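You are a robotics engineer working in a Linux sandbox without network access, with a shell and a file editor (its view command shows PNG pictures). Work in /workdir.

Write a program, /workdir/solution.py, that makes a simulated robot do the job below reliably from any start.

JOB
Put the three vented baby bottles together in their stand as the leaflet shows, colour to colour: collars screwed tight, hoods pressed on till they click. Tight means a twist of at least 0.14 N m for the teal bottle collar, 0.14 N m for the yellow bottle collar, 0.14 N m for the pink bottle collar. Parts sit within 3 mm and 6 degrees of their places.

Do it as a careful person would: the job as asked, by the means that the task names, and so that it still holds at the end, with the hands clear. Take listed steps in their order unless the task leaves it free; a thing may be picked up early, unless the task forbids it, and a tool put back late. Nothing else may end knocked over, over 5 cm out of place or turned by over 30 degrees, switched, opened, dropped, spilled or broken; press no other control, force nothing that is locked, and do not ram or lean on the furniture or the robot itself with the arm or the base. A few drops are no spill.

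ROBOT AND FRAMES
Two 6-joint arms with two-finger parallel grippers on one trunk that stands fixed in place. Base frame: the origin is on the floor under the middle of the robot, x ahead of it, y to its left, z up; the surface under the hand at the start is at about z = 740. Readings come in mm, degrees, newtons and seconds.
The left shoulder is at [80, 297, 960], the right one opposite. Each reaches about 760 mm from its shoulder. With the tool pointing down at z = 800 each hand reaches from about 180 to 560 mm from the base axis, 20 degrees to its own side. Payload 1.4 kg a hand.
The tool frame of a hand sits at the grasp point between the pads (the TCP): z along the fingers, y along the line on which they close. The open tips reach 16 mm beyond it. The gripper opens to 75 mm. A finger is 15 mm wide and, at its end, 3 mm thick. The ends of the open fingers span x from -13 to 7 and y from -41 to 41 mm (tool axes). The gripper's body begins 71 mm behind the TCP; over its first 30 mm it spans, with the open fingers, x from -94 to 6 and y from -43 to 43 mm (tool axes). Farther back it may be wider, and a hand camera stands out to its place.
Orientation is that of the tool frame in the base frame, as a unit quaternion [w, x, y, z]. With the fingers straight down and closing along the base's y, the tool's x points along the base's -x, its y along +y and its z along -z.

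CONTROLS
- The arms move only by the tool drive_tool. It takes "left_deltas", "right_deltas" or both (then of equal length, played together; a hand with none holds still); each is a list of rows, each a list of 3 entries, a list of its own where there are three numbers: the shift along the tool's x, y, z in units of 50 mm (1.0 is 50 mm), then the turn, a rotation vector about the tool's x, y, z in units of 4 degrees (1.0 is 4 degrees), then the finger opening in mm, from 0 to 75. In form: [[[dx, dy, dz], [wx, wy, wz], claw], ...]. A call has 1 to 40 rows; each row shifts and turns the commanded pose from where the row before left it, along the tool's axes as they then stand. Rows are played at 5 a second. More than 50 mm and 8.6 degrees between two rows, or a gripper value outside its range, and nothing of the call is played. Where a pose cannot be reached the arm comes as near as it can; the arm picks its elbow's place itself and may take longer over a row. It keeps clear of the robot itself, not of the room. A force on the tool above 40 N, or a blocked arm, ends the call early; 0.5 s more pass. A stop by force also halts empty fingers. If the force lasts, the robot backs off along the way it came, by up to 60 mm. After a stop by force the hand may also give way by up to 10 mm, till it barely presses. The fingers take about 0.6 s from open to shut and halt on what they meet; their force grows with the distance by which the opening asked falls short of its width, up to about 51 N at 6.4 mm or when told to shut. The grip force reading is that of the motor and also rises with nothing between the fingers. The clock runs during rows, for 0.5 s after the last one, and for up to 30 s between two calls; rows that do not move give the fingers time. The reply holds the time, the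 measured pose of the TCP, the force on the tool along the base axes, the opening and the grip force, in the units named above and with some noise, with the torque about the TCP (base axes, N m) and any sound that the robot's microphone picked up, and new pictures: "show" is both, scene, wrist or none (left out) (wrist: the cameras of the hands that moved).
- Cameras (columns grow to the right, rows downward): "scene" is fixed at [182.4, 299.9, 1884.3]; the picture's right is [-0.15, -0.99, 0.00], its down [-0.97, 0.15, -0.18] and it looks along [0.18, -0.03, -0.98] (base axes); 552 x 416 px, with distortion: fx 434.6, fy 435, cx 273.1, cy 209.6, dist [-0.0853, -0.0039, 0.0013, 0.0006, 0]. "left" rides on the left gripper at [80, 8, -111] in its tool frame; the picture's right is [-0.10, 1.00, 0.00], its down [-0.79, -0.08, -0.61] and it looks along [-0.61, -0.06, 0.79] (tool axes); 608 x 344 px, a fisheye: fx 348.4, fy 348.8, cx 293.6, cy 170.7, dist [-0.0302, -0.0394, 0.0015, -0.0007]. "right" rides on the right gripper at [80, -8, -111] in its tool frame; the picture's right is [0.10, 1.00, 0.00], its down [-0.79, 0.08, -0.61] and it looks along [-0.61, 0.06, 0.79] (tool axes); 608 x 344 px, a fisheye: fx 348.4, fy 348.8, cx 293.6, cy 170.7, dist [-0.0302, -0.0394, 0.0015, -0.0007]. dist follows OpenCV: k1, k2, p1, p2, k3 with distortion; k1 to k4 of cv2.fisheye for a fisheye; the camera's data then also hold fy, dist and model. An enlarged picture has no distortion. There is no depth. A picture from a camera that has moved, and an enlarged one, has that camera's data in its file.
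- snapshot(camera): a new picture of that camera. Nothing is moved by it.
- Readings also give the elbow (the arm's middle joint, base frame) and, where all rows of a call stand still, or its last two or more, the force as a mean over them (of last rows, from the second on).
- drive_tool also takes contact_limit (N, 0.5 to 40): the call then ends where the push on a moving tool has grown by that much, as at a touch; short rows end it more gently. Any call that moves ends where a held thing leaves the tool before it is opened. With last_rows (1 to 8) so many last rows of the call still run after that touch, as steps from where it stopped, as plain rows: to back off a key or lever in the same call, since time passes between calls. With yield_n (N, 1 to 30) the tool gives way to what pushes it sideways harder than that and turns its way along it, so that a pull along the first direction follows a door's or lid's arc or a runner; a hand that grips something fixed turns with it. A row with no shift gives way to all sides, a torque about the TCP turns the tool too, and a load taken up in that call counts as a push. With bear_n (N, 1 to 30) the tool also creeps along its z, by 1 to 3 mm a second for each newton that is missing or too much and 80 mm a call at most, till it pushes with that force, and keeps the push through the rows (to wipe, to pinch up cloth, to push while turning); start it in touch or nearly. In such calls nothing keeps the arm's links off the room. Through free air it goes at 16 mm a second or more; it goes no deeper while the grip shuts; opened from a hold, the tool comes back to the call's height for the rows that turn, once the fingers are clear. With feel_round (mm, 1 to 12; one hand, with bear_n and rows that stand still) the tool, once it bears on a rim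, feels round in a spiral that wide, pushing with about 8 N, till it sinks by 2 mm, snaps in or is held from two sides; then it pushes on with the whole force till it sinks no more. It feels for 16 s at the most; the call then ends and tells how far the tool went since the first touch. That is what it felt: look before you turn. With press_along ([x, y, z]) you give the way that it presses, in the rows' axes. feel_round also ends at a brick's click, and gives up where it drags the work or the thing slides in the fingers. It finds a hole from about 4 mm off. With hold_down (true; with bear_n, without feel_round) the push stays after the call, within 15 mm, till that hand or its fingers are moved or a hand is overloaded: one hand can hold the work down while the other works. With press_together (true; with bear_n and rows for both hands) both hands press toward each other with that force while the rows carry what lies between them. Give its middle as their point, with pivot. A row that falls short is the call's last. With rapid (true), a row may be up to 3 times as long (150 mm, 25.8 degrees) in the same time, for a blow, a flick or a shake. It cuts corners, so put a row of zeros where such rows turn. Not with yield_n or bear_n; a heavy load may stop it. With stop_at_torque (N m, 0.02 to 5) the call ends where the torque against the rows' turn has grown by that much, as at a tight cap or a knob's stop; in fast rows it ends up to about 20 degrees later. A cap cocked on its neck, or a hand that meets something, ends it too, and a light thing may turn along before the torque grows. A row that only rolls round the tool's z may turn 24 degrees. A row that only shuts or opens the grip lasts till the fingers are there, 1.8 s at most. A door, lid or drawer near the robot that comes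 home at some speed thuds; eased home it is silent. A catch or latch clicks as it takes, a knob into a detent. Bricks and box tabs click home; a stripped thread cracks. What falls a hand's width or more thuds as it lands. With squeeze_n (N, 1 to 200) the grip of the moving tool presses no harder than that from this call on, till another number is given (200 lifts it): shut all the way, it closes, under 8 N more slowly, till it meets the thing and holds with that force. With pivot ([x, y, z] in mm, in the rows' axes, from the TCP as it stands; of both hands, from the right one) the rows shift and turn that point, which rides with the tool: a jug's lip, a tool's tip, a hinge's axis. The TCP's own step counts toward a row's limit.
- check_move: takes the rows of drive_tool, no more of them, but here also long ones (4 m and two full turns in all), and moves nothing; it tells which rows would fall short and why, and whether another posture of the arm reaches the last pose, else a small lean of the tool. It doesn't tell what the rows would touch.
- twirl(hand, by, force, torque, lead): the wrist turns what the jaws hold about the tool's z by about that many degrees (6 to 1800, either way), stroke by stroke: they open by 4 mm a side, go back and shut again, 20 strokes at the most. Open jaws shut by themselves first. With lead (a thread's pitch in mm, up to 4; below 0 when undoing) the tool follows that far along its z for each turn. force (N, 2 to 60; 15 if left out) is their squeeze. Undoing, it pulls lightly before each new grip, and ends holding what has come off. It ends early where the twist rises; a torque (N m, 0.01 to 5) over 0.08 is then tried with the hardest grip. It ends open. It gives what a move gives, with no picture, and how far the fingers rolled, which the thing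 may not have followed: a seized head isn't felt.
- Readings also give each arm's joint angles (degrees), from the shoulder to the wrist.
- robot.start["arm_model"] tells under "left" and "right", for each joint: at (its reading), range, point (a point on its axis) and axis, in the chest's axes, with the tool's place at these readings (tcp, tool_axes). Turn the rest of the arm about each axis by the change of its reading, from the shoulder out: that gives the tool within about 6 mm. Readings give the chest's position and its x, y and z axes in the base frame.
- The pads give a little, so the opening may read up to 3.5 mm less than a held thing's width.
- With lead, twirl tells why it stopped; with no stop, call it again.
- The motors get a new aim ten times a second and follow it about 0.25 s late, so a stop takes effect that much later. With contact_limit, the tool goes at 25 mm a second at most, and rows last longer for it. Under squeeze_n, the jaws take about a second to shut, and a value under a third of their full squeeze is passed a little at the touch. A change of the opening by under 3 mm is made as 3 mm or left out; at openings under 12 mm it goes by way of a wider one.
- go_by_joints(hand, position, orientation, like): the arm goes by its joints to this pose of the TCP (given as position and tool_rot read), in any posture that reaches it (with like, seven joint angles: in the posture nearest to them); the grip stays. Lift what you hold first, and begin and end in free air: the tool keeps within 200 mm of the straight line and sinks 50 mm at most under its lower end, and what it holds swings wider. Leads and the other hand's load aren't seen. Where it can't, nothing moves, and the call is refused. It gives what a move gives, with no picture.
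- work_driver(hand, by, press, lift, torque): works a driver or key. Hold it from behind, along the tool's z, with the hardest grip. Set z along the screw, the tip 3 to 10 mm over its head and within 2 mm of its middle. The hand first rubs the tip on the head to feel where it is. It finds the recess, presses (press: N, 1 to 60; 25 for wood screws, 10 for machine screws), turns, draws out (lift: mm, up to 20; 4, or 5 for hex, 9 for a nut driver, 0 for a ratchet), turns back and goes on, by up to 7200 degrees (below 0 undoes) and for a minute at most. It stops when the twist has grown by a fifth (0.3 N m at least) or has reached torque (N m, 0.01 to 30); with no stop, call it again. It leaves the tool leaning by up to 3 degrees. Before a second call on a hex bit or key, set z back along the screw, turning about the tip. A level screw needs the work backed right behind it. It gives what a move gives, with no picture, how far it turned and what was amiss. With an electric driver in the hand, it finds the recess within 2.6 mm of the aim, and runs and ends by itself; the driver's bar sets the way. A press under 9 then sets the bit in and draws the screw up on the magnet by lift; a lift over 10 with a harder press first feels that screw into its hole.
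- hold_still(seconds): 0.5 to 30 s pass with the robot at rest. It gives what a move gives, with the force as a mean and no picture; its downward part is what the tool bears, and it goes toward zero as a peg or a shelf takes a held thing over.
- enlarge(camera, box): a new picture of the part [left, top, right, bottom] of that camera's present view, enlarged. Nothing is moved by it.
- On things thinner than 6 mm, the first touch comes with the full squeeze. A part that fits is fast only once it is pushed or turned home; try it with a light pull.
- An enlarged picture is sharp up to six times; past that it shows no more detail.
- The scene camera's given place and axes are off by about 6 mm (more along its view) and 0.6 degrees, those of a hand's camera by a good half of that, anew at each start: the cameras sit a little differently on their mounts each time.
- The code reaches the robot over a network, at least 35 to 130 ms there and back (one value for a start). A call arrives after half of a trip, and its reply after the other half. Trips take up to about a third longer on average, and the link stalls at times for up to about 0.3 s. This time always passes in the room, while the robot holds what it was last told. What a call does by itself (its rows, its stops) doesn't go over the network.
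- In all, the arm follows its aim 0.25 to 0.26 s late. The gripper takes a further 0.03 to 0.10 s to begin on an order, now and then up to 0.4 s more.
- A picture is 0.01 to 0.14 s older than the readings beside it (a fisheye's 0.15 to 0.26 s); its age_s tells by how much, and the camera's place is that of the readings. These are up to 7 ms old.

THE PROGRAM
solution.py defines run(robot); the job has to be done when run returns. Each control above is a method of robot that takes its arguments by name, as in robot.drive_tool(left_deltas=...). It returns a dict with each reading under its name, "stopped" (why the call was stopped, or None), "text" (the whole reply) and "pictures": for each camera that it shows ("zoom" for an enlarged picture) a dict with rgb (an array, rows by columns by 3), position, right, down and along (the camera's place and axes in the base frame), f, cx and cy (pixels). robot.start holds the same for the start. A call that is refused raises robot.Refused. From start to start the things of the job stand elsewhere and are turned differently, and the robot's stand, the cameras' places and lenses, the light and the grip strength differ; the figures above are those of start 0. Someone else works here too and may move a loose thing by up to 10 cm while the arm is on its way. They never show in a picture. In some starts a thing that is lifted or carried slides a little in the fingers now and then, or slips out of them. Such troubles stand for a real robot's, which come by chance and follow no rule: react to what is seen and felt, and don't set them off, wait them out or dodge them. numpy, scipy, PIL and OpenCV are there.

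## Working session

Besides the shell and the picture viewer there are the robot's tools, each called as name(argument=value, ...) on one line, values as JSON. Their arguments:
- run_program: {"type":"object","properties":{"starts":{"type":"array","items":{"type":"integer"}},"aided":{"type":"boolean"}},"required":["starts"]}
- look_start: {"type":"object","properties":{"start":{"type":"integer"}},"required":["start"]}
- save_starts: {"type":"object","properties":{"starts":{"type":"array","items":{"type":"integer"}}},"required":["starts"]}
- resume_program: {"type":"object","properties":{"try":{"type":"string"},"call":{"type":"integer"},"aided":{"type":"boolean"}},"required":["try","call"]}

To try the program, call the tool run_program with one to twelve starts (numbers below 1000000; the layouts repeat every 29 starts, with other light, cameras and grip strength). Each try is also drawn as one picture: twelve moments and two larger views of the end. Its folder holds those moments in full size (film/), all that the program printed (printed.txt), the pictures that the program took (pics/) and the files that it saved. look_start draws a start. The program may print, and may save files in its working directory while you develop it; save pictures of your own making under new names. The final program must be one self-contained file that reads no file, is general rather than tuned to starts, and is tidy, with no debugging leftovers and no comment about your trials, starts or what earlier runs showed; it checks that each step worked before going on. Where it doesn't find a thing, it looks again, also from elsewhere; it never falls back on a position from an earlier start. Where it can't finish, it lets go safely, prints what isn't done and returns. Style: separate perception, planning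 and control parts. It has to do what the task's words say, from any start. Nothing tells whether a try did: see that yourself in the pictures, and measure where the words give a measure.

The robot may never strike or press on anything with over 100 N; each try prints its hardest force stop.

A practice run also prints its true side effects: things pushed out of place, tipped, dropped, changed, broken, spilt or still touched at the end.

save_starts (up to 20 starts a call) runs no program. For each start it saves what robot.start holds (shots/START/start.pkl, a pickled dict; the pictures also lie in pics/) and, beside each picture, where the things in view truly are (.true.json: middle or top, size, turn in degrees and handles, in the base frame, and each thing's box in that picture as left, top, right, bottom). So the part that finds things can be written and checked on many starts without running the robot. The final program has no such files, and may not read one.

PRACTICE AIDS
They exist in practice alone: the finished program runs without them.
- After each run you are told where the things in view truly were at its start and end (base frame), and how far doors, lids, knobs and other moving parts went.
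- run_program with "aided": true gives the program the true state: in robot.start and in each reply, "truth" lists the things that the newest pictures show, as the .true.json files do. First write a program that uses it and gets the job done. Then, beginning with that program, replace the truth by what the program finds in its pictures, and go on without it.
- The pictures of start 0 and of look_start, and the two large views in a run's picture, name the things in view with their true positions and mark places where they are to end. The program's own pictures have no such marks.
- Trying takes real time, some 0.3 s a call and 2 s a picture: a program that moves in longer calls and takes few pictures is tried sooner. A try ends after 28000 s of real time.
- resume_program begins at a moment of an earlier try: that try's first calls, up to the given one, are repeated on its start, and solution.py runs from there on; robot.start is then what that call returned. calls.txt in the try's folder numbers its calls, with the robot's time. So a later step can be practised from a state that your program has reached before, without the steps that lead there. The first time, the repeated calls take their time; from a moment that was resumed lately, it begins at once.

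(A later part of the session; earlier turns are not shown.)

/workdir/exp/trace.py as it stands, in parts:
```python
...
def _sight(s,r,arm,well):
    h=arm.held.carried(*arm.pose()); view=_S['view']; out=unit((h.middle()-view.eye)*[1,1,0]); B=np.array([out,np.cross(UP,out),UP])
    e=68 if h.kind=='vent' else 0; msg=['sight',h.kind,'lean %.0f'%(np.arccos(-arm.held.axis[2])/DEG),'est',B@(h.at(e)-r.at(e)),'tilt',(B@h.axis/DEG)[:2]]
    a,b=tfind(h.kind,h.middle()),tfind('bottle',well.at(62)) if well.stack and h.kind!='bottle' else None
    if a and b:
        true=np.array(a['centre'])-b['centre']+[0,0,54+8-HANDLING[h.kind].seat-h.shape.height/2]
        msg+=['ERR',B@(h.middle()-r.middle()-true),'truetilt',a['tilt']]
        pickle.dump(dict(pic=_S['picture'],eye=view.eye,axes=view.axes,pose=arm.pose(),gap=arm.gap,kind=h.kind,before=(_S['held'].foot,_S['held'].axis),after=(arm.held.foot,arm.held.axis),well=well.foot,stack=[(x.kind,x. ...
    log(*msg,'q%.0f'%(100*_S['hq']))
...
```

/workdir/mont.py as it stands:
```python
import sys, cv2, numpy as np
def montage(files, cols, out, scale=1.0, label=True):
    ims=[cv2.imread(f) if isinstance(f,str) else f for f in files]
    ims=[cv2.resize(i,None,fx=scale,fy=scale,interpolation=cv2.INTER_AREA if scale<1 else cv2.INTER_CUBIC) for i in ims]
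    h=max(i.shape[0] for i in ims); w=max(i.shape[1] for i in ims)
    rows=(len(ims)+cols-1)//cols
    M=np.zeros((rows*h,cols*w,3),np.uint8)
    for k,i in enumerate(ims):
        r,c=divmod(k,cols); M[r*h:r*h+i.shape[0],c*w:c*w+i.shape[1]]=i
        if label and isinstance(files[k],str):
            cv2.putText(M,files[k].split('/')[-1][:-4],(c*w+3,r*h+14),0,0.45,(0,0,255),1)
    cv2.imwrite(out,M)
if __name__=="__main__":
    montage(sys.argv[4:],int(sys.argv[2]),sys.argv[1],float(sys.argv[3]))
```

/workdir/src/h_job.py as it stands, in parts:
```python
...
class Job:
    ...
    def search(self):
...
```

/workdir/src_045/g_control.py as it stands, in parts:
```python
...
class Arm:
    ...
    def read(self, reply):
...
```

```bash
cd /workdir && sed -n 1,125p src/b_vision.py; grep -h "sight collar" -A1 runs/04[357]_*/log.txt | grep -B1 "lowered" | grep -v "^--" | paste - - | sed -e 's/truetilt/tt/' | awk '{$1="";$2="";print}' | sort -t' ' -k6,6n | cut -c1-170
```

```text
# ======================================================================================
# Perception, part 1: pictures, the shapes of the parts, and fitting the one to the other.
# ======================================================================================

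class View:
    """A picture and the pose of the camera that took it."""

    def __init__(self, picture):
        self.rgb = picture["rgb"]
        self.size = np.array(self.rgb.shape[1::-1])
        self.focal = np.array([picture["f"], picture.get("fy", picture["f"])])
        self.centre = np.array([picture["cx"], picture["cy"]])
        self.lens, self.distortion = picture.get("model"), picture.get("dist")
        self.eye = np.array(picture["position"], float)
        u, _, v = np.linalg.svd(np.array([picture["right"], picture["down"], picture["along"]]).T)
        self.axes = u @ v
        self.lab = cv2.cvtColor(self.rgb.astype(np.float32) / 255, cv2.COLOR_RGB2Lab)
        self.hidden = np.zeros(self.rgb.shape[:2], np.float32)
        self._slopes = self._palette = None

    def project(self, points):
        return self.project_own((np.asarray(points, float) - self.eye) @ self.axes)

    def project_own(self, points):
        """Pixels of points given in the camera's own axes."""
        xy = points[..., :2] / np.maximum(points[..., 2:], 1e-3)
        r2, k = (xy ** 2).sum(-1, keepdims=True), self.distortion
        if self.lens == "fisheye":
            r = np.sqrt(r2) + 1e-9
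            t = np.minimum(np.arctan(r), 1.25)
            xy = xy / r * t * (1 + t ** 2 * (k[0] + t ** 2 * (k[1] + t ** 2 * (k[2] + t ** 2 * k[3]))))
        elif self.lens == "radial":
            r2, x, y = np.minimum(r2, 1.5), xy[..., :1], xy[..., 1:]
            xy = xy * (1 + r2 * (k[0] + r2 * (k[1] + r2 * k[4]))) + np.concatenate(
                [2 * k[2] * x * y + k[3] * (r2 + 2 * x * x), k[2] * (r2 + 2 * y * y) + 2 * k[3] * x * y], -1)
        return xy * self.focal + self.centre

    def shift(self, step):
        self.eye, self.axes = self.eye + step[:3], turn(step[3:]) @ self.axes

    def shows(self, pixels, margin=0):
        return ((pixels >= margin) & (pixels <= self.size - 1 - margin)).all(-1)

    def clear(self, pixels, margin=0):
        """Whether these pixels are in the picture and not covered by the robot."""
        return self.shows(pixels, margin) & (sample(self.hidden, pixels) < 0.1)

    def pixel_size(self, point):
        return np.linalg.norm(point - self.eye) / self.focal[0]

    def pull(self, points, normals):
        """How far each point's pixel moves along its normal for 1 mm along the three axes."""
        moved = self.project(points[:, None] + 0.01 * np.eye(3)) - self.project(points)[:, None]
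        return np.einsum("nij,nj->ni", moved, normals) / 0.01

    def leverage(self, edges):
        """How far each edge's pixel moves across the edge for a shift and a turn of the camera."""
        pull = self.pull(edges.points, edges.across)
        return -np.hstack([pull, np.cross(edges.points - self.eye, pull)])

    def slopes(self):
        if self._slopes is None:
            smooth = cv2.GaussianBlur(self.lab, (0, 0), 1.2)
            self._slopes = cv2.Sobel(smooth, cv2.CV_32F, 1, 0) / 8, cv2.Sobel(smooth, cv2.CV_32F, 0, 1) / 8
        return self._slopes

    def palette(self):
        self._palette = self._palette or Palette(self)
        return self._palette

    def hide(self, corners, margin):
        """Marks the convex body with these corners as covering the picture."""
        between = np.linspace(0, 1, 5)[:, None, None, None]
        points = (corners[:, None] * between + corners[None] * (1 - between)).reshape(-1, 3)
        points = points[(points - self.eye) @ self.axes[:, 2] > 10]
        if len(points):
            hull = cv2.convexHull(np.clip(self.project(points), -3000, 3000).astype(np.int32))
            cv2.fillConvexPoly(self.hidden, hull, 1.0)
            cv2.polylines(self.hidden, [hull], True, 1.0, 2 * margin + 1)


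def sample(image, pixels):
    """The image's values at pixels of any array shape."""
    flat = np.asarray(pixels, np.float32).reshape(-1, 2)
    padded = np.zeros((len(flat) // 1024 + 1, 1024, 2), np.float32)
    padded.reshape(-1, 2)[:len(flat)] = flat
    values = cv2.remap(image, padded, None, cv2.INTER_LINEAR, borderMode=cv2.BORDER_REPLICATE)
    return values.reshape((-1,) + image.shape[2:])[:len(flat)].reshape(pixels.shape[:-1] + image.shape[2:])


INNER, SMOOTH, CREASE = -1, 0, 1


class Shape:
    """A solid of revolution. Its profile runs (radius, height, kind of corner) out, up and in again."""

    def __init__(self, profile):
        profile = np.array(profile, float)
        self.corners, self.kinds = profile[:, :2], profile[:, 2]
        self.radius, self.height = self.corners.max(0)
        self.sides = np.roll(self.corners, -1, 0) - self.corners
        self.normals = unit(self.sides[:, ::-1] * [1, -1])
        section = np.zeros((int(self.height * 4) + 12, int(self.radius * 4) + 12), np.uint8)
        cv2.fillPoly(section, [np.round((self.corners * 4 + [0, 4]) * 16).astype(np.int32)], 1, shift=4)
        self.section = cv2.erode(section, np.ones((3, 3), np.uint8), borderType=cv2.BORDER_REPLICATE) > 0

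    def contains(self, points):
        column = (np.hypot(points[..., 0], points[..., 1]) * 4 + 0.5).astype(int)
        row = (points[..., 2] * 4 + 4.5).astype(int)
        return self.section[np.clip(row, 0, len(self.section) - 1), np.minimum(column, self.section.shape[1] - 1)]

    def edges(self, eye, spacing):
        """Points, tangents and normals of the edges that face the eye, and which of them are outline."""
        away, bearing = np.hypot(eye[0], eye[1]) + 1e-9, np.arctan2(eye[1], eye[0])
        rows = []
        for i, (r, h) in enumerate(self.corners):
            if self.kinds[i] == INNER:
                continue
            count = max(8, int(2 * np.pi * r / spacing))
            angles = (np.arange(count) + 0.5) * 2 * np.pi / count
            below, above = (n[0] * (away * np.cos(angles) - r) + n[1] * (eye[2] - h) > 0
                            for n in (self.normals[i - 1], self.normals[i]))
            keep = (below ^ above) | (below & above & (self.kinds[i] == CREASE))
            normal = unit(self.normals[i - 1] + self.normals[i])
  sight collar lean 6 est [ 0.6 -0.3 -1.1] tilt [ 0.1 -0.6] ERR [ 1.1 0.4 -1. ] tt 1 q88 #279 548s lowered True F [-2.6 0. 0.7]
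  sight collar lean 8 est [ 0.2 -0.1 -0.7] tilt [1.3 0.2] ERR [-0.6 -0.3 -0.6] tt 0 q90 #291 564s lowered True F [-4.5 -0.1 1.1]
  sight collar lean 10 est [ 0. 0.5 -0.6] tilt [0.3 1.2] ERR [ 0.4 -0.7 -0.5] tt 1 q93 #505 1030s lowered True F [-2.9 0.4 1.1]
  sight collar lean 12 est [ 0.2 -0.3 -0.7] tilt [ 0.1 -0.1] ERR [ 0.3 -0.4 -0.6] tt 0 q93 #280 565s lowered True F [-3. 0.4 0. ]
  sight collar lean 12 est [ 0.8 -0. -1. ] tilt [-0.5 -0.2] ERR [ 0.7 -0.1 -0.9] tt 1 q95 #402 808s lowered True F [-2.6 0.3 0.7]
  sight collar lean 13 est [ 0.3 0.5 -0.9] tilt [-0.7 1. ] ERR [ 2. -0.2 -0.9] tt 1 q99 #542 1162s lowered True F [-4.6 2.4 -0.2]
  sight collar lean 13 est [-0. 0.1 -0.6] tilt [0.6 0.1] ERR [ 0.1 0.1 -0.5] tt 0 q99 #279 537s lowered True F [-3.4 0.1 1. ]
  sight collar lean 13 est [-0.1 -0.2 -0.1] tilt [ 0.6 -0.3] ERR [-0. -0.3 -0. ] tt 1 q89 #896 1977s lowered True F [-3.5 1.7 1.3]
  sight collar lean 13 est [-0.2 -0.1 -0.1] tilt [ 0.2 -0. ] ERR [-0.1 -0.1 -0. ] tt 0 q87 #499 1020s lowered True F [-2.8 0. 0.6]
  sight collar lean 13 est [-0.2 -0.1 -0.3] tilt [-0.4 -0.2] ERR [ 0.5 0.4 -0.2] tt 1 q89 #511 1117s lowered True F [-1.9 -2. 0.5]
  sight collar lean 13 est [-0.3 0.2 -0.1] tilt [-0.3 0.7] ERR [ 0.5 -0.1 -0. ] tt 1 q96 #375 763s lowered True F [-1.6 1. 1.7]
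  sight collar lean 14 est [ 0. -0.3 -0.4] tilt [ 0.1 -0.3] ERR [ 1.1 -0.3 -0.3] tt 1 q94 #375 764s lowered True F [0.1 0.8 1.6]
  sight collar lean 14 est [ 0.1 0.5 -0.6] tilt [0.3 0.6] ERR [ 0.2 0.6 -0.6] tt 1 q95 #509 1093s lowered True F [-0.7 -0.8 1.8]
  sight collar lean 14 est [ 0.2 -0.4 -0.6] tilt [0.4 0. ] ERR [ 0.3 -0.3 -0.6] tt 0 q89 #391 789s lowered True F [-2.8 0.6 0.5]
  sight collar lean 14 est [ 0.5 0.1 -0.8] tilt [0.7 0.7] ERR [ 0.1 -0.6 -0.8] tt 1 q94 #471 975s lowered True F [-2. 1. 2.4]
  sight collar lean 14 est [-0. 0.3 -0.4] tilt [-0.2 0.7] ERR [ 0.9 0.1 -0.3] tt 1 q90 #454 911s lowered True F [-4.1 2.1 0.1]
  sight collar lean 14 est [-0.2 -0.1 -0.3] tilt [ 0.2 -0.3] ERR [-0.2 -0.2 -0.3] tt 0 q90 #482 1046s lowered True F [-1.4 -2. 2. ]
  sight collar lean 14 est [-0.2 -0.3 -0.2] tilt [ 0.3 -0.5] ERR [ 0.8 -0.4 -0.1] tt 0 q93 #378 762s lowered True F [-1.2 0.4 1.2]
  sight collar lean 14 est [-0.3 0.2 0. ] tilt [-0.1 0.8] ERR [ 0.5 -0.1 0.1] tt 1 q82 #416 851s lowered True F [-2.3 0.9 2. ]
  sight collar lean 15 est [ 0.1 -0.4 -0.3] tilt [ 0.9 -0.3] ERR [ 0.3 -0.4 -0.2] tt 1 q89 #307 620s lowered True F [-3.4 1.7 2.1]
  sight collar lean 15 est [ 0.1 -0.4 0. ] tilt [3.2 0.5] ERR [ 0.7 -0.3 -0.9] tt 3 q95 #400 828s lowered True F [-1.3 -0.5 -0.3]
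  sight collar lean 15 est [ 0.2 0. -0.8] tilt [ 0.8 -0. ] ERR [-0.9 -0.4 -0.7] tt 0 q97 #575 1231s lowered True F [-2. -1.1 1.8]
  sight collar lean 15 est [ 0.3 -0.1 -0.9] tilt [ 0.3 -0.1] ERR [ 0.3 -0.1 -0.9] tt 0 q92 #412 864s lowered True F [-1.8 1.1 0.8]
  sight collar lean 15 est [-0. 0.5 -0.1] tilt [0.9 1. ] ERR [-0.4 -0.2 -0.1] tt 1 q96 #481 992s lowered True F [-1.8 0.1 2.3]
  sight collar lean 15 est [-0.1 -0.6 0.1] tilt [ 1. -0.5] ERR [-0.3 0.2 0.1] tt 1 q93 #410 863s lowered True F [-1.9 2.1 0.8]
  sight collar lean 15 est [-0.1 0.6 0.1] tilt [1.3 0.8] ERR [-0.2 -0.2 0.1] tt 1 q94 #516 1092s lowered True F [-1.4 0.1 0.8]
  sight collar lean 15 est [-0.2 0.5 -0.2] tilt [1. 0.8] ERR [-1.3 0.1 -0.2] tt 1 q93 #399 832s lowered True F [-2.6 0.4 1.7]
  sight collar lean 15 est [-0.5 -0.7 0.7] tilt [1.9 1.6] ERR [ 0.4 0.5 -0.2] tt 2 q96 #475 984s lowered True F [-1.6 -0.1 -0.2]
  sight collar lean 19 est [-0.6 0.2 0.3] tilt [-0.2 -0.2] ERR [0.4 0.2 0.3] tt 1 q93 #277 539s lowered True F [-1.5 0.3 2.3]
  sight collar lean 20 est [ 0.1 -0.1 -0.6] tilt [ 0.3 -0.3] ERR [ 0.2 -0.1 -0.5] tt 0 q89 #409 852s lowered True F [-2.1 -1.9 1.4]
  sight collar lean 20 est [-0.1 -0.1 -0.3] tilt [0.7 0.2] ERR [-0.2 0.9 -0.2] tt 0 q100 #381 761s lowered True F [-3.1 1.3 2.9]
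  sight collar lean 20 est [-0.3 0.2 0. ] tilt [0.4 0.2] ERR [0.7 0.3 0.1] tt 0 q94 #276 544s lowered True F [-3.5 -0.7 0.6]
  sight collar lean 21 est [ 0. -0.1 -0.6] tilt [ 0.4 -0.2] ERR [ 0.1 -0.2 -0.6] tt 0 q92 #457 976s lowered True F [-2.6 -2. 1. ]
  sight collar lean 22 est [ 0.3 0.3 -0.6] tilt [1.3 0.7] ERR [-0. -0.4 -0.5] tt 1 q98 #291 570s lowered True F [-3.1 0.4 1.4]
  sight collar lean 22 est [-0. 0.3 -0.3] tilt [0.5 0.1] ERR [ 0.7 -0.5 -0.2] tt 0 q84 #309 636s lowered True F [-1.6 1.8 1.7]
  sight collar lean 22 est [-0.1 0.5 -0.1] tilt [0.6 1.1] ERR [-0.4 -0.2 -0.1] tt 1 q97 #506 1071s lowered True F [-3.7 2.7 0.3]
  sight collar lean 23 est [-0. -0. -0.4] tilt [0.6 0. ] ERR [ 0.1 -0. -0.4] tt 0 q88 #313 620s lowered True F [-5.2 0.2 -0.8]
  sight collar lean 26 est [-0.3 -0.1 -0.1] tilt [-0.3 0.2] ERR [-0.3 -0. -0. ] tt 1 q97 #999 2210s lowered True F [-0.2 0.7 3. ]
  sight collar lean 27 est [ 0. 0.2 -0.6] tilt [ 0.6 -0.4] ERR [ 0.1 0.2 -0.5] tt 0 q88 #278 564s lowered True F [-0.8 -1.9 1.1]
  sight collar lean 27 est [ 0.2 0. -0.4] tilt [ 0.4 -0.1] ERR [ 0.3 -0. -0.4] tt 0 q97 #608 1243s lowered True F [-6.3 0.8 -0.4]
  sight collar lean 27 est [-0.1 0.1 0.2] tilt [-0.2 0. ] ERR [-0.8 0.8 0.2] tt 0 q88 #331 647s lowered True F [-1.9 -1.8 -0.9]
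  sight collar lean 27 est [-0.1 0.3 -0.2] tilt [-0.1 0.3] ERR [ 0.4 -0.5 -0.2] tt 1 q91 #305 630s lowered True F [-0.1 0.3 1.4]
  sight collar lean 27 est [-0.2 0.1 -0.3] tilt [ 0.5 -0.4] ERR [-0.1 0. -0.3] tt 0 q100 #431 914s lowered True F [-2.4 -1.8 1.5]
  sight collar lean 29 est [ 1.3 0.3 10.2] tilt [ 0.1 -0. ] ERR [-0.8 -0.4 -0.8] tt 0 q88 #325 639s lowered False F [-3.3 -3.2 2.7]
  sight collar lean 32 est [ 0.2 0.1 -0.3] tilt [-0.2 -0. ] ERR [ 0.1 0.1 -0.3] tt 0 q86 #410 881s lowered True F [-1.3 -0.3 1. ]
  sight collar lean 32 est [-0. 0.1 -0.3] tilt [ 0.6 -0.1] ERR [ 0.1 0. -0.2] tt 0 q97 #1100 2442s lowered True F [-1.7 -1.4 1.9]
  sight collar lean 33 est [-0.2 -0.1 -0.1] tilt [ 0.3 -0.1] ERR [-0.2 -0.1 -0. ] tt 0 q98 #465 943s lowered True F [-4.3 2.3 0.5]
  sight collar lean 33 est [-0.5 0. 4.6] tilt [1.3 0.1] ERR [-1.1 -0.6 -0.3] tt 1 q99 #525 1116s lowered False F [-1.5 -1.4 2. ]
  sight collar lean 33 est [-0.5 0.1 -0.1] tilt [0.8 0.6] ERR [-0.4 0.2 -0.1] tt 0 q93 #362 744s lowered True F [-0.6 1.1 1.2]
  sight collar lean 34 est [ 0.2 -0.1 -0.4] tilt [ 0.6 -0. ] ERR [ 0.3 -0.1 -0.3] tt 0 q99 #500 1021s lowered True F [-6.4 0.7 -0.6]
  sight collar lean 34 est [ 0.4 0.1 -0.6] tilt [0.8 0.3] ERR [-0.5 0. -0.5] tt 0 q98 #470 956s lowered True F [-3.7 -0.2 1.3]
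  sight collar lean 34 est [-0. -0.1 -0.3] tilt [ 0.7 -0.2] ERR [ 0.1 -0.2 -0.3] tt 0 q92 #319 660s lowered True F [-3.6 -1.8 1.3]
  sight collar lean 34 est [-0. 0.3 4.3] tilt [0.9 0.1] ERR [-1.3 0.5 -0.7] tt 1 q96 #517 1103s lowered False F [-0.2 -1.6 3.1]
  sight collar lean 34 est [0.2 0.2 4.4] tilt [ 0.7 -0.1] ERR [-0.3 1. -0.5] tt 0 q97 #510 1092s lowered False F [-1.8 -1.1 1.6]
  sight collar lean 36 est [2.4 0.5 7.7] tilt [3.7 0.3] ERR [-0.6 0.3 -0.2] tt 3 q91 #532 1127s lowered False F [-1.9 -3. 4. ]
  sight collar lean 37 est [-0.2 0.2 -0.3] tilt [ 0.3 -0.2] ERR [-1.2 0.1 -0.2] tt 0 q90 #348 692s lowered True F [-5.2 1.8 -0.1]
  sight collar lean 38 est [ 1.7 -0.7 8.2] tilt [ 3.6 -0.4] ERR [ 0.2 0.1 -0.7] tt 3 q92 #342 684s lowered False F [-7.3 2.6 0.9]
  sight collar lean 38 est [-0.4 0. 0.1] tilt [0. 0.] ERR [ 0. -0.9 0.2] tt 0 q90 #556 1131s lowered True F [-2.2 0.8 0.2]
  sight collar lean 39 est [ 0.2 1.5 -0.1] tilt [-0.4 -0.7] ERR [ 0.1 1.4 -0. ] tt 1 q77 #380 806s lowered True F [-0.9 -2.3 0. ]
  sight collar lean 40 est [-0.3 0.1 -0.2] tilt [0.9 0.3] ERR [-0.2 0.2 -0.2] tt 1 q100 #663 1378s lowered True F [-3.9 1.3 1. ]
  sight collar lean 41 est [-1.1 -0.1 0.2] tilt [ 0.5 -0.4] ERR [-1.1 0.8 0.2] tt 0 q90 #331 659s lowered True F [-5.5 1.4 0.2]
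  sight collar lean 42 est [ 1. -0. 9.9] tilt [ 1. -0.1] ERR [ 0.1 -0.1 -0.1] tt 0 q75 #316 635s lowered False F [-7.1 1.2 1.3]
  sight collar lean 42 est [1. 0.4 9.5] tilt [0.5 0.1] ERR [0.1 0.4 0.5] tt 0 q73 #322 644s lowered False F [-3.5 0.8 1.2]
  sight collar lean 44 est [-0.4 -0.1 -0.1] tilt [0.4 0.5] ERR [-0.4 -0. -0. ] tt 1 q78 #295 602s lowered True F [-3. 0.9 0.7]
  sight collar lean 44 est [-1.3 0.2 0.3] tilt [0.4 0.6] ERR [-2.1 -0.2 0.4] tt 1 q96 #323 669s lowered True F [-2.8 0.2 1.1]
  sight collar lean 45 est [-0.2 -0.2 -0.2] tilt [ 0.3 -0.6] ERR [-1.1 0.7 -0.2] tt 1 q82 #302 589s lowered True F [-2.6 1.7 1.2]
  sight collar lean 45 est [-0.9 -0. -0.3] tilt [ 0.9 -0.1] ERR [-1.9 0.8 -0.2] tt 0 q80 #671 1374s lowered True F [-7. 2.3 -0.6]
  sight collar lean 46 est [1.6 0.1 9.6] tilt [ 0.2 -0.4] ERR [-0.3 -0. -0.3] tt 0 q68 #293 574s lowered False F [-5.1 2.8 2.5]
  sight collar lean 49 est [ 0.1 -0.3 -0.3] tilt [1.3 0.4] ERR [-0.6 -0.6 -0.2] tt 1 q90 #503 1061s lowered True F [-2. 0.1 0.8]
  sight collar lean 53 est [ 0.9 -0.2 10.5] tilt [-1.9 0.1] ERR [-2.3 1. -0.4] tt 0 q73 #599 1231s lowered False F [ 0.1 -0.6 2.1]
  sight collar lean 53 est [-0.4 0.7 -0.4] tilt [0.4 0.2] ERR [-1.3 0.5 -0.3] tt 1 q81 #644 1371s lowered True F [-2.4 0.4 1.9]
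  sight collar lean 54 est [ 2.5 0.7 10.9] tilt [-0.9 -0.1] ERR [1.6 1.3 0.9] tt 0 q82 #624 1278s lowered False F [-4.9 -2.3 1.7]
  sight collar lean 55 est [ 3.4 0.1 10.5] tilt [ 0.6 -0.5] ERR [-2.2 0.9 -0.4] tt 1 q76 #632 1291s lowered False F [0.2 0.3 1.1]
  sight collar lean 55 est [0.3 0.2 6.1] tilt [ 1. -0.2] ERR [-1.7 0.6 -0.8] tt 1 q83 #613 1258s lowered False F [-7.4 -4. 1.4]
  sight collar lean 55 est [1.5 0.3 5.1] tilt [ 3.2 -0.2] ERR [-0.2 0.8 -0.9] tt 3 q87 #638 1363s lowered False F [-3.3 0.9 3. ]
  sight collar lean 58 est [2.4 0.2 9.4] tilt [4.2 0.5] ERR [-2.9 -0.2 -0.6] tt 5 q81 #494 1017s lowered False F [-4.3 0.5 4.1]
  sight collar lean 59 est [ 0.7 -0.2 5.7] tilt [4.7 0.7] ERR [-2.5 -0. -0.3] tt 6 q83 #585 1187s lowered False F [-2.8 0. 2.8]
  sight collar lean 59 est [4.2 1.5 9.5] tilt [ 5.7 -0.4] ERR [-2. 2.1 0.5] tt 6 q88 #519 1080s lowered False F [-3.4 0.4 3.8]
  sight collar lean 61 est [2.2 1.1 9.4] tilt [2.6 0.2] ERR [-4.3 0.6 -0.5] tt 3 q83 #503 1032s lowered False F [-3.6 0.7 3.6]
  sight collar lean 62 est [ 6.2 -0.3 11.3] tilt [0.8 0.2] ERR [-0.7 0.3 0.3] tt 1 q77 #512 1047s lowered False F [-3.3 0.6 3.7]
  sight collar lean 62 est [0.2 0. 5.6] tilt [4.4 0.7] ERR [-3. 0.3 -0.4] tt 5 q79 #593 1199s lowered False F [-3.5 -0.1 1.5]
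  sight collar lean 64 est [-2.8 -0.5 -0.4] tilt [-0.1 1. ] ERR [-2.8 -0.4 -0.4] tt 1 q71 #543 1126s lowered True F [-1.9 -0.5 1.1]
  sight collar lean 64 est [5.5 0.2 9.9] tilt [-1.4 -1.2] ERR [-0.8 0.2 -0.1] tt 2 q63 #606 1217s lowered False F [-2.8 0.4 4.1]
  sight collar lean 65 est [-0.6 0.6 5.6] tilt [2.9 1.5] ERR [-3.1 2. -1.3] tt 2 q71 #599 1207s lowered False F [-2.7 0.9 4.2]
  sight collar lean 66 est [ 0.2 -0.3 6.8] tilt [8.2 0.1] ERR [-2.5 0. -1.3] tt 7 q75 #527 1093s lowered False F [-2.9 -0.6 2.1]
  sight collar lean 66 est [ 8.8 1.4 10.9] tilt [3.7 0.4] ERR [-0.6 0.8 -0.1] tt 3 q72 #526 1074s lowered False F [-3.4 -0.4 3.8]
```

```bash
cd /workdir && python3 mont.py tmp/m.jpg 2 1.0 runs/047_start269/v0508.jpg runs/047_start269/v0510.jpg runs/047_start269/v0525.jpg runs/047_start269/v0532.jpg runs/047_start269/v0534.jpg runs/047_start269/v0538.jpg
```

```text
(no output)
```

View /workdir/tmp/m.jpg

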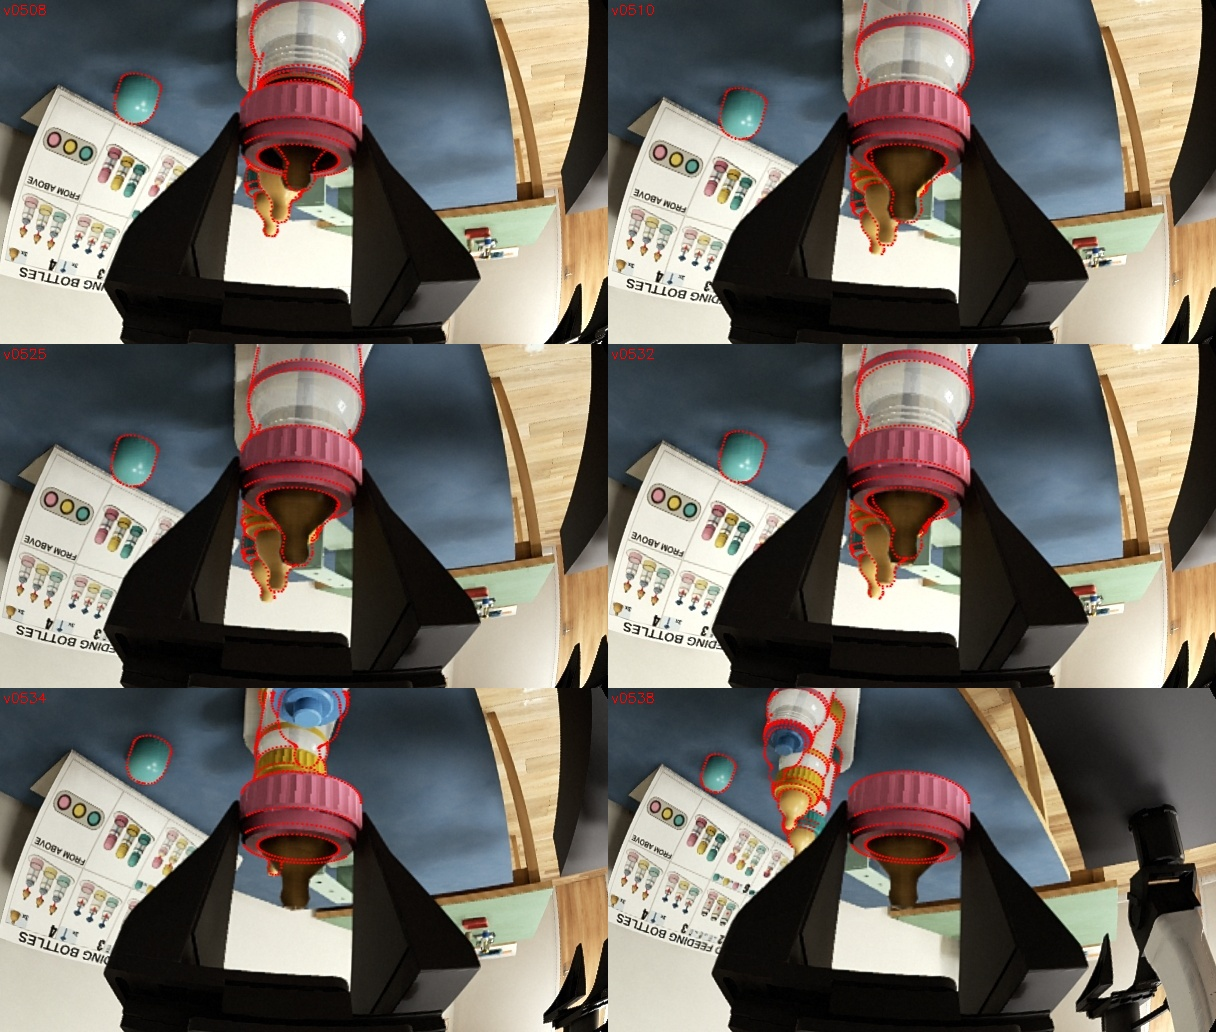

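```bash
cd /workdir && sed -n 125,260p src/b_vision.py
```

```text
            normal = unit(self.normals[i - 1] + self.normals[i])
            rows += [(r, h, a, *normal, 0, 1, 0, outline) for a, outline in zip(angles[keep], (below ^ above)[keep])]
            normal, side = self.normals[i], self.sides[i]
            if self.kinds[(i + 1) % len(self.kinds)] != INNER and normal[0] > 0.05:
                cosine = (normal[0] * r - normal[1] * (eye[2] - h)) / (normal[0] * away)
                count = int(np.linalg.norm(side) / spacing + 0.7) if abs(cosine) < 1 else 0
                rows += [(*(self.corners[i] + side * (k + 0.5) / count), sign * np.arccos(cosine), *normal,
                          side[0], 0, side[1], 1) for k in range(count) for sign in (-1, 1)]
        r, h, angle, normal_out, normal_up, along_out, along_round, along_up, outline = np.array(rows).T[..., None]
        out = np.hstack([np.cos(angle + bearing), np.sin(angle + bearing), 0 * angle])
        tangents = unit(along_out * out + along_round * np.cross(UP, out) + along_up * UP)
        return r * out + h * UP, tangents, normal_out * out + normal_up * UP, outline[:, 0] > 0


SHAPES = {
    "well": Shape([(0, 0, INNER), (31, 0, INNER), (31, 7, CREASE), (31, 31.2, CREASE), (30.2, 32, SMOOTH),
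                   (28.2, 32, SMOOTH), (26.8, 30, CREASE), (26.8, 8, CREASE), (0, 8, INNER)]),
    "bottle": Shape([(0, 0, INNER), (23.1, 0, SMOOTH), (26, 2.8, SMOOTH), (26.05, 74, CREASE), (26.1, 79.5, CREASE),
                     (23.8, 87.1, SMOOTH), (19.4, 92.1, SMOOTH), (19.8, 96.2, SMOOTH), (20, 105, SMOOTH),
                     (19.4, 108, CREASE), (17, 108, CREASE), (17, 92, INNER), (24, 80, INNER), (24, 3, INNER),
                     (0, 3, INNER)]),
    "vent": Shape([(0, 0, INNER), (3.9, 0, SMOOTH), (4, 67, CREASE), (14.6, 67, SMOOTH), (16.4, 69, SMOOTH),
                   (16.4, 72, CREASE), (19, 72, SMOOTH), (19, 74, CREASE), (13, 74, SMOOTH), (13, 76.5, CREASE),
                   (12, 77.5, SMOOTH), (7, 77.5, SMOOTH), (7, 85.9, CREASE), (6, 87, SMOOTH), (0, 87, INNER)]),
    "teat": Shape([(0, 0, INNER), (19.1, 0, SMOOTH), (19.1, 2, CREASE), (15.2, 2, CREASE), (15.4, 12, SMOOTH),
                   (13.7, 19.1, SMOOTH), (8, 25.2, SMOOTH), (5, 29.9, SMOOTH), (5.7, 35.7, SMOOTH),
                   (4.6, 38.4, SMOOTH), (3.5, 39.8, SMOOTH), (0, 40, INNER)]),
    "collar": Shape([(21, 0, INNER), (24.6, 0, SMOOTH), (24.6, 13.8, CREASE), (22.6, 13.8, SMOOTH),
                     (22.6, 18.8, CREASE), (21.3, 20, SMOOTH), (16, 20.1, CREASE), (16, 17, INNER), (21, 17, INNER)]),
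    "capped": Shape([(0, 0, INNER), (23.1, 0, SMOOTH), (26, 2.8, SMOOTH), (26.05, 74, CREASE), (26.1, 79.5, CREASE),
                     (23.8, 87.1, SMOOTH), (19.4, 92.1, SMOOTH), (19.8, 96, SMOOTH), (24.6, 96, CREASE),
                     (24.6, 109.8, CREASE), (22.6, 109.8, SMOOTH), (22.6, 114.8, CREASE), (21.3, 116, SMOOTH),
                     (15.3, 116, CREASE), (15.4, 122, SMOOTH), (13.7, 129.1, SMOOTH), (8, 135.2, SMOOTH),
                     (5, 139.9, SMOOTH), (5.7, 145.7, SMOOTH), (3.5, 149.8, SMOOTH), (0, 150, INNER)]),
    "hood": Shape([(0, 0, INNER), (25.2, 0, SMOOTH), (25.1, 21.7, SMOOTH), (23.5, 32, SMOOTH), (18.5, 40.3, SMOOTH),
                   (11.1, 44.4, SMOOTH), (0, 45, INNER)]),
}


class Body:
    """A part with its place: the middle of its foot and the direction of its axis.

    A well also has a stack: the parts that are in it, placed relative to its foot.
    """

    def __init__(self, kind, colour, foot, axis=UP, stack=()):
        self.kind, self.colour, self.shape, self.stack = kind, colour, SHAPES[kind], stack
        self.foot, self.axis = np.array(foot, float), np.array(axis, float)

    def __repr__(self):
        return f"{self.colour} {self.kind}" if self.colour else self.kind

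    def at(self, height):
        return self.foot + self.axis * height

    def middle(self):
        return self.at(self.shape.height / 2)

    def axes(self):
        return swing(UP, self.axis)

    def moved(self, foot, axis=None):
        return Body(self.kind, self.colour, foot, self.axis if axis is None else axis, self.stack)

    def carried(self, origin, axes):
        """This body, given in a frame, in the coordinates in which that frame is given."""
        return self.moved(origin + axes @ self.foot, axes @ self.axis)

    def within(self, origin, axes):
        return self.moved((self.foot - origin) @ axes, self.axis @ axes)

    def contents(self):
        return [part.moved(self.foot + part.foot) for part in self.stack]

    def points(self, spacing):
        """Points all over the surface."""
        outer = self.shape.corners[self.shape.kinds != INNER]
        profile = np.vstack([np.linspace(a, b, int(np.linalg.norm(b - a) / spacing) + 1, endpoint=False)
                             for a, b in zip(outer, outer[1:])] + [outer[-1:]])
        out = heading(np.linspace(0, 2 * np.pi, int(2 * np.pi * self.shape.radius / spacing), endpoint=False))
        return self.foot + (profile[:, :1, None] * out + profile[:, 1:, None] * UP).reshape(-1, 3) @ self.axes().T

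    def screens(self, points, eye):
        """Which of the points this body hides from the eye."""
        rays, to_middle = unit(eye - points), self.middle() - points
        bound = np.hypot(self.shape.radius, self.shape.height / 2)
        nearest = (to_middle * rays).sum(1)
        crossing = ((to_middle ** 2).sum(1) - nearest ** 2 < bound ** 2) & (nearest > -bound)
        if crossing.any():
            steps, axes = nearest[crossing, None] + np.arange(-bound, bound), self.axes()
            trail = ((points[crossing] - self.foot)[:, None] + steps[..., None] * rays[crossing, None]) @ axes
            crossing[crossing] = (self.shape.contains(trail) & (steps > 0.5)).any(1)
        return crossing


class Edges:
    """Points on edges in space, with their pixels and their directions in a view."""

    def __init__(self, view, points, tangents, outward, outline):
        self.points, self.outline = points, outline
        self.pixels = view.project(points)
        self.along = unit(view.project(points + 0.1 * tangents) - self.pixels)
        across = self.along[:, ::-1] * [1, -1]
        flipped = ((view.project(points + 0.1 * outward) - self.pixels) * across).sum(1) < 0
        self.across = np.where(flipped[:, None], -across, across)

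    @staticmethod
    def of(view, body, others=(), spacing=4.0, unscreened=False, squash=np.eye(3)):
        """The edges of a body that a view can show, some pixels apart; squash is how a grip deforms it."""
        axes = body.axes()
        points, tangents, outward, outline = body.shape.edges((view.eye - body.foot) @ axes,
                                                              spacing * view.pixel_size(body.middle()))
        points, tangents, outward = points @ axes.T, tangents @ axes.T @ squash, outward @ axes.T
        probes, points = body.foot + points + 0.3 * outward, body.foot + points @ squash
        seen = unscreened | view.clear(view.project(points), 3) & ((points - view.eye) @ view.axes[:, 2] > 20)
        for screen in (body, *body.contents(), *others):
            seen[seen] = ~screen.screens(probes[seen], view.eye)
        return Edges(view, points[seen], tangents[seen], outward[seen], outline[seen])

    def __len__(self):
        return len(self.points)

    def only(self, chosen):
        part = copy.copy(self)
        vars(part).update({name: values[chosen] for name, values in vars(self).items()})
        return part

    @staticmethod
    def joined(parts):
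        whole = copy.copy(parts[0])
        vars(whole).update({name: np.concatenate([vars(part)[name] for part in parts]) for name in vars(whole)})
        return whole

    def match(self, view, reach):
        """For each point, how far off the picture's edge lies (pixels) and how plain that edge is (0 to 1)."""
        steps = np.arange(-reach - 1.5, reach + 1.51, 0.5)
```

```bash
cd /workdir && for f in runs/04[2-7]_*/log.txt; do python3 - "$f" <<'E'
import sys,re
L=open(sys.argv[1]).read().split('\n'); cur=None
for l in L:
    if 'INSERT' in l or '== advance' in l or ' PICK' in l:
        if cur and any('False' in x for x in cur): print(sys.argv[1][5:-8],' '.join(cur)[:420])
        cur=[] if 'INSERT' in l else None
    if cur is None: continue
    m=re.search(r'sight (\w+) lean (\d+) est \[(.*?)\] tilt \[(.*?)\]',l)
    if m: last=m
    if 'lowered' in l:
        e=last.group(3).split(); cur.append(('%s L%s '%(last.group(1),last.group(2)) if not cur else '')+'%s(%s,%s,%s|%s)'%('T' if 'True' in l else 'False',*e,last.group(4).split()[0]))
    if 'onseat' in l: cur.append('['+re.sub(r'.*? q','q',l).replace('  ',' ')[:48]+']')
    if '>>>' in l: cur.append('>>'+l.split('again:')[-1][:40])
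E
done | grep -v "^.* hood" | sed -e 's/False/F/g' | cut -c1-330
```

```text
043_start19 bottle L57 F(1.,0.5,22.3|7.2) T(0.2,0.1,0.1|0.5) [q0.69 n106 d [ 0.5 -0.2 0.6] ax [0. 0.] ]
044_start119 vent L38 F(-0.2,-0.4,1.9|0.4) F(-0.1,0.2,1.1|5.8) T(0.5,-0.4,-0.3|1.) [q0.88 n78 d [-0.5 -0.2 0. ] ax [-0.2 0.3] ]
044_start119 collar L37 F(2.8,0.5,9.8|3.2) T(-1.2,-0.,0.3|0.3) [q0.95 n99 d [-0.  0.2 -0.2] ax [ 0.7 -0.2] ]
044_start119 collar L53 F(1.2,0.6,10.6|1.2) F(1.5,0.2,8.8|5.) F(1.,0.7,7.7|1.2) T(-1.3,0.2,-0.2|0.1) [q0.85 n96 d [-0.4 -0.8 -0.1] ax [0.1 0.2] ]
044_start149 collar L26 F(-0.2,0.2,6.3|3.8) T(-1.1,0.3,0.4|1.6) [q0.86 n96 d [-0.4 0.3 0.4] ax [ 0.2 -0.3] ]
044_start181 vent L27 F(13.2,-0.5,24.6|4.) F(-1.3,1.5,15.|1.5) F(5.5,-0.3,17.1|-2.2) F(4.4,-0.4,16.7|-1.6) [q0.78 n86 d [-0.7 4.1 5.1] ax [ -8.7 -11.2] ] [q0.67 n83 d [-2.9 4.9 8.6] ax [ -6. -10.6] ] [q0.77 n84 d [2.1 3.9 3.7] ax [ -9.4 -10.3] ] >> the vent doesn't sit right.
044_start19 bottle L58 F(1.3,0.2,22.9|7.3) T(0.2,0.2,0.2|0.4) [q0.61 n139 d [5.8 3.6 0.6] ax [-6.8 -5.3] ]
044_start19 collar L41 F(0.9,0.,9.|4.4) T(-0.4,-0.1,0.|0.5) [q0.90 n94 d [-0.3 0.3 0.3] ax [-0.3 0.2] ]
044_start212 collar L45 F(0.7,0.5,10.5|0.5) T(-1.3,0.3,0.2|0.5) [q0.92 n92 d [-0.9 -0.5 0.5] ax [0. 0.] ]
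044_start59 collar L23 F(-0.1,-0.6,9.8|0.9) T(-0.7,0.3,-0.1|0.5) [q0.92 n104 d [ 0.4 0.5 -1. ] ax [ 0.2 -0.3] ]
044_start89 collar L40 F(-0.5,0.2,2.2|7.1) F(-1.7,0.3,4.|2.4) F(3.5,-0.8,9.3|0.8) F(-2.1,0.2,3.7|2.2) [q0.88 n95 d [-0.6 0.3 0. ] ax [ 0.8 -0.2] ]
044_start89 collar L57 F(9.,3.1,24.3|1.2) F(6.7,4.1,14.9|1.1) F(10.1,3.2,15.5|-1.2) F(0.4,1.,8.4|1.2) [q0.43 n101 d [-2.7 -2.7 8.7] ax [8.3 2.4] FAILED] [q0.29 n83 d [-1.8 -5.4 -3.9] ax [-15.9  3. ] FAI] [q0.38 n62 d [5.3 2.1 5.5] ax [ 11.2 -12.2] FAILE] [q0.40 n52 d [-2.6 3.9 3. ] ax [22.8 2.9] FAILED] >> the teal collar doesn'
045_start181 collar L58 F(2.4,0.2,9.4|4.2) F(2.2,1.1,9.4|2.6) F(6.2,-0.3,11.3|0.8) F(8.8,1.4,10.9|3.7) [q0.81 n54 d [4.3 1.2 2.5] ax [0.6 1.2] ] [q0.93 n74 d [4.7 1.4 1.9] ax [7.4 0.7] ] [q0.94 n72 d [4.4 2.3 3.9] ax [4.8 3.3] ] >> the teat doesn't sit right.
045_start181 collar L59 F(0.7,-0.2,5.7|4.7) F(0.2,0.,5.6|4.4) F(-0.6,0.6,5.6|2.9) F(5.5,0.2,9.9|-1.4) [q0.41 n56 d [-0.1 -1.7 -1.5] ax [-8.4 -6.7] FAIL] [q0.52 n74 d [-0.5 -0.2 -0.7] ax [ 0.2 -0.4] FAIL] [q0.40 n73 d [ 0.2 0.5 -1.1] ax [0.2 0.1] FAILED] [q0.42 n71 d [-5. -1.9 -4.6] ax [ -9.7 -13.6] FAI] [q0.65 n66 d [ 0.5 -0.1 0
045_start237 teat L45 F(-0.2,1.9,3.|-1.1) T(0.7,1.,2.6|1.1) [q0.83 n81 d [ 1.2 0.2 -1.4] ax [0.5 0.2] ]
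045_start237 collar L55 F(1.5,0.3,5.1|3.2) T(-0.4,0.7,-0.4|0.4) [q0.79 n96 d [ 0.4 0.1 -0.5] ax [ 0.1 -0.1] ]
045_start269 vent L19 F(1.2,0.4,4.7|-0.5) F(0.8,0.1,4.6|-0.2) F(0.1,-0.2,4.6|-0.5) F(1.8,-0.1,4.3|-0.7) [q0.78 n79 d [ 1. -0.8 5.2] ax [-0.4 0.3] ] [q0.52 n48 d [-1.2 1.5 -2.4] ax [-12.5 11.6] FAIL] [q0.79 n83 d [-2.9 -1.6 1.2] ax [-2.3 -0.6] ] [q0.77 n83 d [ 1.1 -0.  5.6] ax [0.3 1. ] ] >> the vent doesn't sit right.
045_start269 vent L20 F(1.4,0.5,4.7|-0.6) F(-0.2,-0.2,4.7|-0.6) F(-0.5,0.3,4.5|-0.3) F(1.5,0.1,4.5|0.1) [q0.74 n79 d [ 1.9 -2.1 3.6] ax [-0.6 1.5] ] [q0.56 n47 d [-1.5 1.6 -2.1] ax [-12.6 11.7] FAIL] [q0.81 n83 d [1.5 2.2 8.7] ax [ 0. -0.5] ] [q0.80 n82 d [ 1.3 -1.3 4.5] ax [-1. -0.3] ] >> the vent doesn't sit right.
045_start269 vent L28 F(1.5,0.,5.9|-0.2) F(0.4,-0.3,5.9|-0.1) F(-0.1,1.3,5.7|-0.2) F(1.7,-0.3,5.7|-0.1) [q0.52 n22 d [-3.6 4.1 9.6] ax [16.9 -0.2] FAILED] [q0.56 n125 d [ 8.3 -3.1 -1.5] ax [3.5 5.5] ] [q0.59 n110 d [ 3. -0.8 3. ] ax [5.6 0.4] ] [q0.43 n111 d [ 7.6 4.6 -2.6] ax [4.3 3.5] FAILED] >> the yellow bottle doesn't sit r
045_start269 teat L46 F(3.,-0.9,3.6|1.2) T(-0.3,-0.3,3.3|1.7) [q0.81 n95 d [-2.7 -3.8 2.1] ax [-2.8 -2.6] ]
045_start301 collar L46 F(1.6,0.1,9.6|0.2) T(-0.2,-0.2,-0.2|0.3) [q0.90 n99 d [-0.4 0.2 -0. ] ax [ 0.3 -0.1] ]
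045_start395 collar L42 F(1.,-0.,9.9|1.) F(1.,0.4,9.5|0.5) T(-1.1,-0.1,0.2|0.5) [q0.85 n94 d [ 0.1 -0.1 -0.3] ax [-0.2 0.1] ]
045_start395 collar L53 F(0.9,-0.2,10.5|-1.9) F(0.3,0.2,6.1|1.) F(2.5,0.7,10.9|-0.9) F(3.4,0.1,10.5|0.6) [q0.85 n47 d [ 2.4 4.2 -0. ] ax [ 0.4 -0.1] ] [q0.87 n71 d [ 2.  1.4 -0.5] ax [1.7 1.2] ] [q0.74 n42 d [1.8 1.5 1. ] ax [-3. -8.2] ] >> the pink collar doesn't go home.
045_start395 capped L49 F(-4.,-0.3,-0.1|1.9) F(8.7,-4.3,23.3|3.4) F(-2.4,-1.9,21.3|4.4) F(-0.9,-1.5,22.1|6.4) >> the pink capped doesn't go home.
045_start89 vent L24 F(-2.,0.,1.4|4.8) T(-1.,-0.1,1.|-2.1) [q0.73 n81 d [-0.4 0.1 -0.4] ax [ 2.5 -0.6] ] [q0.75 n75 d [ 0.1 -0. -0.4] ax [1.3 0.3] ] [q0.78 n73 d [-0.7 1.1 1. ] ax [ 0. -2.6] ]
045_start89 collar L59 F(4.2,1.5,9.5|5.7) F(0.2,-0.3,6.8|8.2) T(-2.8,-0.5,-0.4|-0.1) [q0.86 n93 d [-0.7 -0.1 -0.1] ax [0.3 0.2] ]
046_start181 collar L44 F(3.4,2.7,9.3|0.7) T(0.8,-0.4,0.8|-0.2) [q0.91 n137 d [ 0.1 -1.1 -1.2] ax [0.2 0.7] ]
047_start269 teat L23 F(0.6,1.8,2.7|1.3) T(0.2,0.3,-0.5|1.4) [q0.83 n99 d [-1. -1.6 0. ] ax [-0.2 -0.4] ]
047_start269 collar L34 F(0.2,0.2,4.4|0.7) F(-0.,0.3,4.3|0.9) F(-0.5,0.,4.6|1.3) F(2.4,0.5,7.7|3.7) [q0.40 n81 d [-0.3 -1.4 -2. ] ax [-8.8 -7.9] FAIL] [q0.41 n74 d [-0.3 -0.4 -1.8] ax [ 0.5 -0.1] FAIL] [q0.46 n74 d [-0.4 -0.1 -1.8] ax [-0.1 -0.4] FAIL] [q0.46 n74 d [-0.2 -0. -1.3] ax [-2.3 3.1] FAILED] [q0.87 n65 d [ 0. -0.3 0.1
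047_start395 collar L38 F(1.7,-0.7,8.2|3.6) T(-0.2,0.2,-0.3|0.3) [q0.87 n95 d [-0.  0.2 -0.2] ax [-0. -0.4] ]
047_start474 collar L29 F(1.3,0.3,10.2|0.1) T(-0.1,0.1,0.2|-0.2) [q0.85 n101 d [-0.2 0.1 -0.1] ax [ 0.5 -0.2] ]
```

```bash
cd /workdir && for f in runs/04[2-7]_*/log.txt; do python3 - "$f" <<'E'
import sys,re
L=open(sys.argv[1]).read().split('\n'); cur=None
for l in L+['== advance']:
    if 'INSERT' in l or '== advance' in l or ' PICK' in l:
        if cur and 'hood' in cur[0] and sum('(' in x for x in cur)>1: print(sys.argv[1][5:-8],' '.join(cur)[:420])
        cur=[] if 'INSERT' in l else None
    if cur is None: continue
    m=re.search(r'sight (\w+) lean (\d+) est \[(.*?)\] tilt \[(.*?)\]',l)
    if m: last=m
    if 'lowered' in l:
        e=last.group(3).split(); cur.append(('%s L%s '%(last.group(1),last.group(2)) if not cur else '')+'%s(%s,%s,%s|%s)'%('T' if 'True' in l else 'False',*e,last.group(4).split()[0]))
    if 'pressed' in l: cur.append('P'+l.split()[-1][0])
    if '>>>' in l: cur.append('>>'+l.split('again:')[-1][:40])
E
done | sed -e 's/False/F/g' | cut -c1-330; grep -c "pressed True" runs/04[2-7]_*/log.txt | awk -F: '{s+=$2} END {print s}'; grep -n "thud" runs/04[3-7]_*/log.txt | cut -c1-150 | head -40
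```

```text
044_start149 hood L44 F(1.,0.5,4.5|1.5) T(1.5,0.4,3.2|4.3) PT
047_start506 hood L40 F(0.2,-0.4,5.1|0.4) T(-0.9,0.,3.6|1.3) PT >>#691 1411s  >>> All three bottles are pu
78
runs/044_start89/log.txt:299:#563 1187s   [drive_tool] ['heard: thud']
runs/045_start181/log.txt:371:#613 1233s   [drive_tool] ['heard: thud']
runs/046_start181/log.txt:46:#731 1491s   [drive_tool] ['heard: thud', 'stopped in row 7 (left hand): the held thing left the tool; the commanded pose
runs/047_start269/log.txt:296:#539 1143s   [drive_tool] ['heard: thud']
runs/047_start568/log.txt:190:#345 695s   [drive_tool] ['heard: thud, thud, thud, thud']
runs/047_start568/log.txt:192:#347 699s   [drive_tool] ['heard: thud']
```

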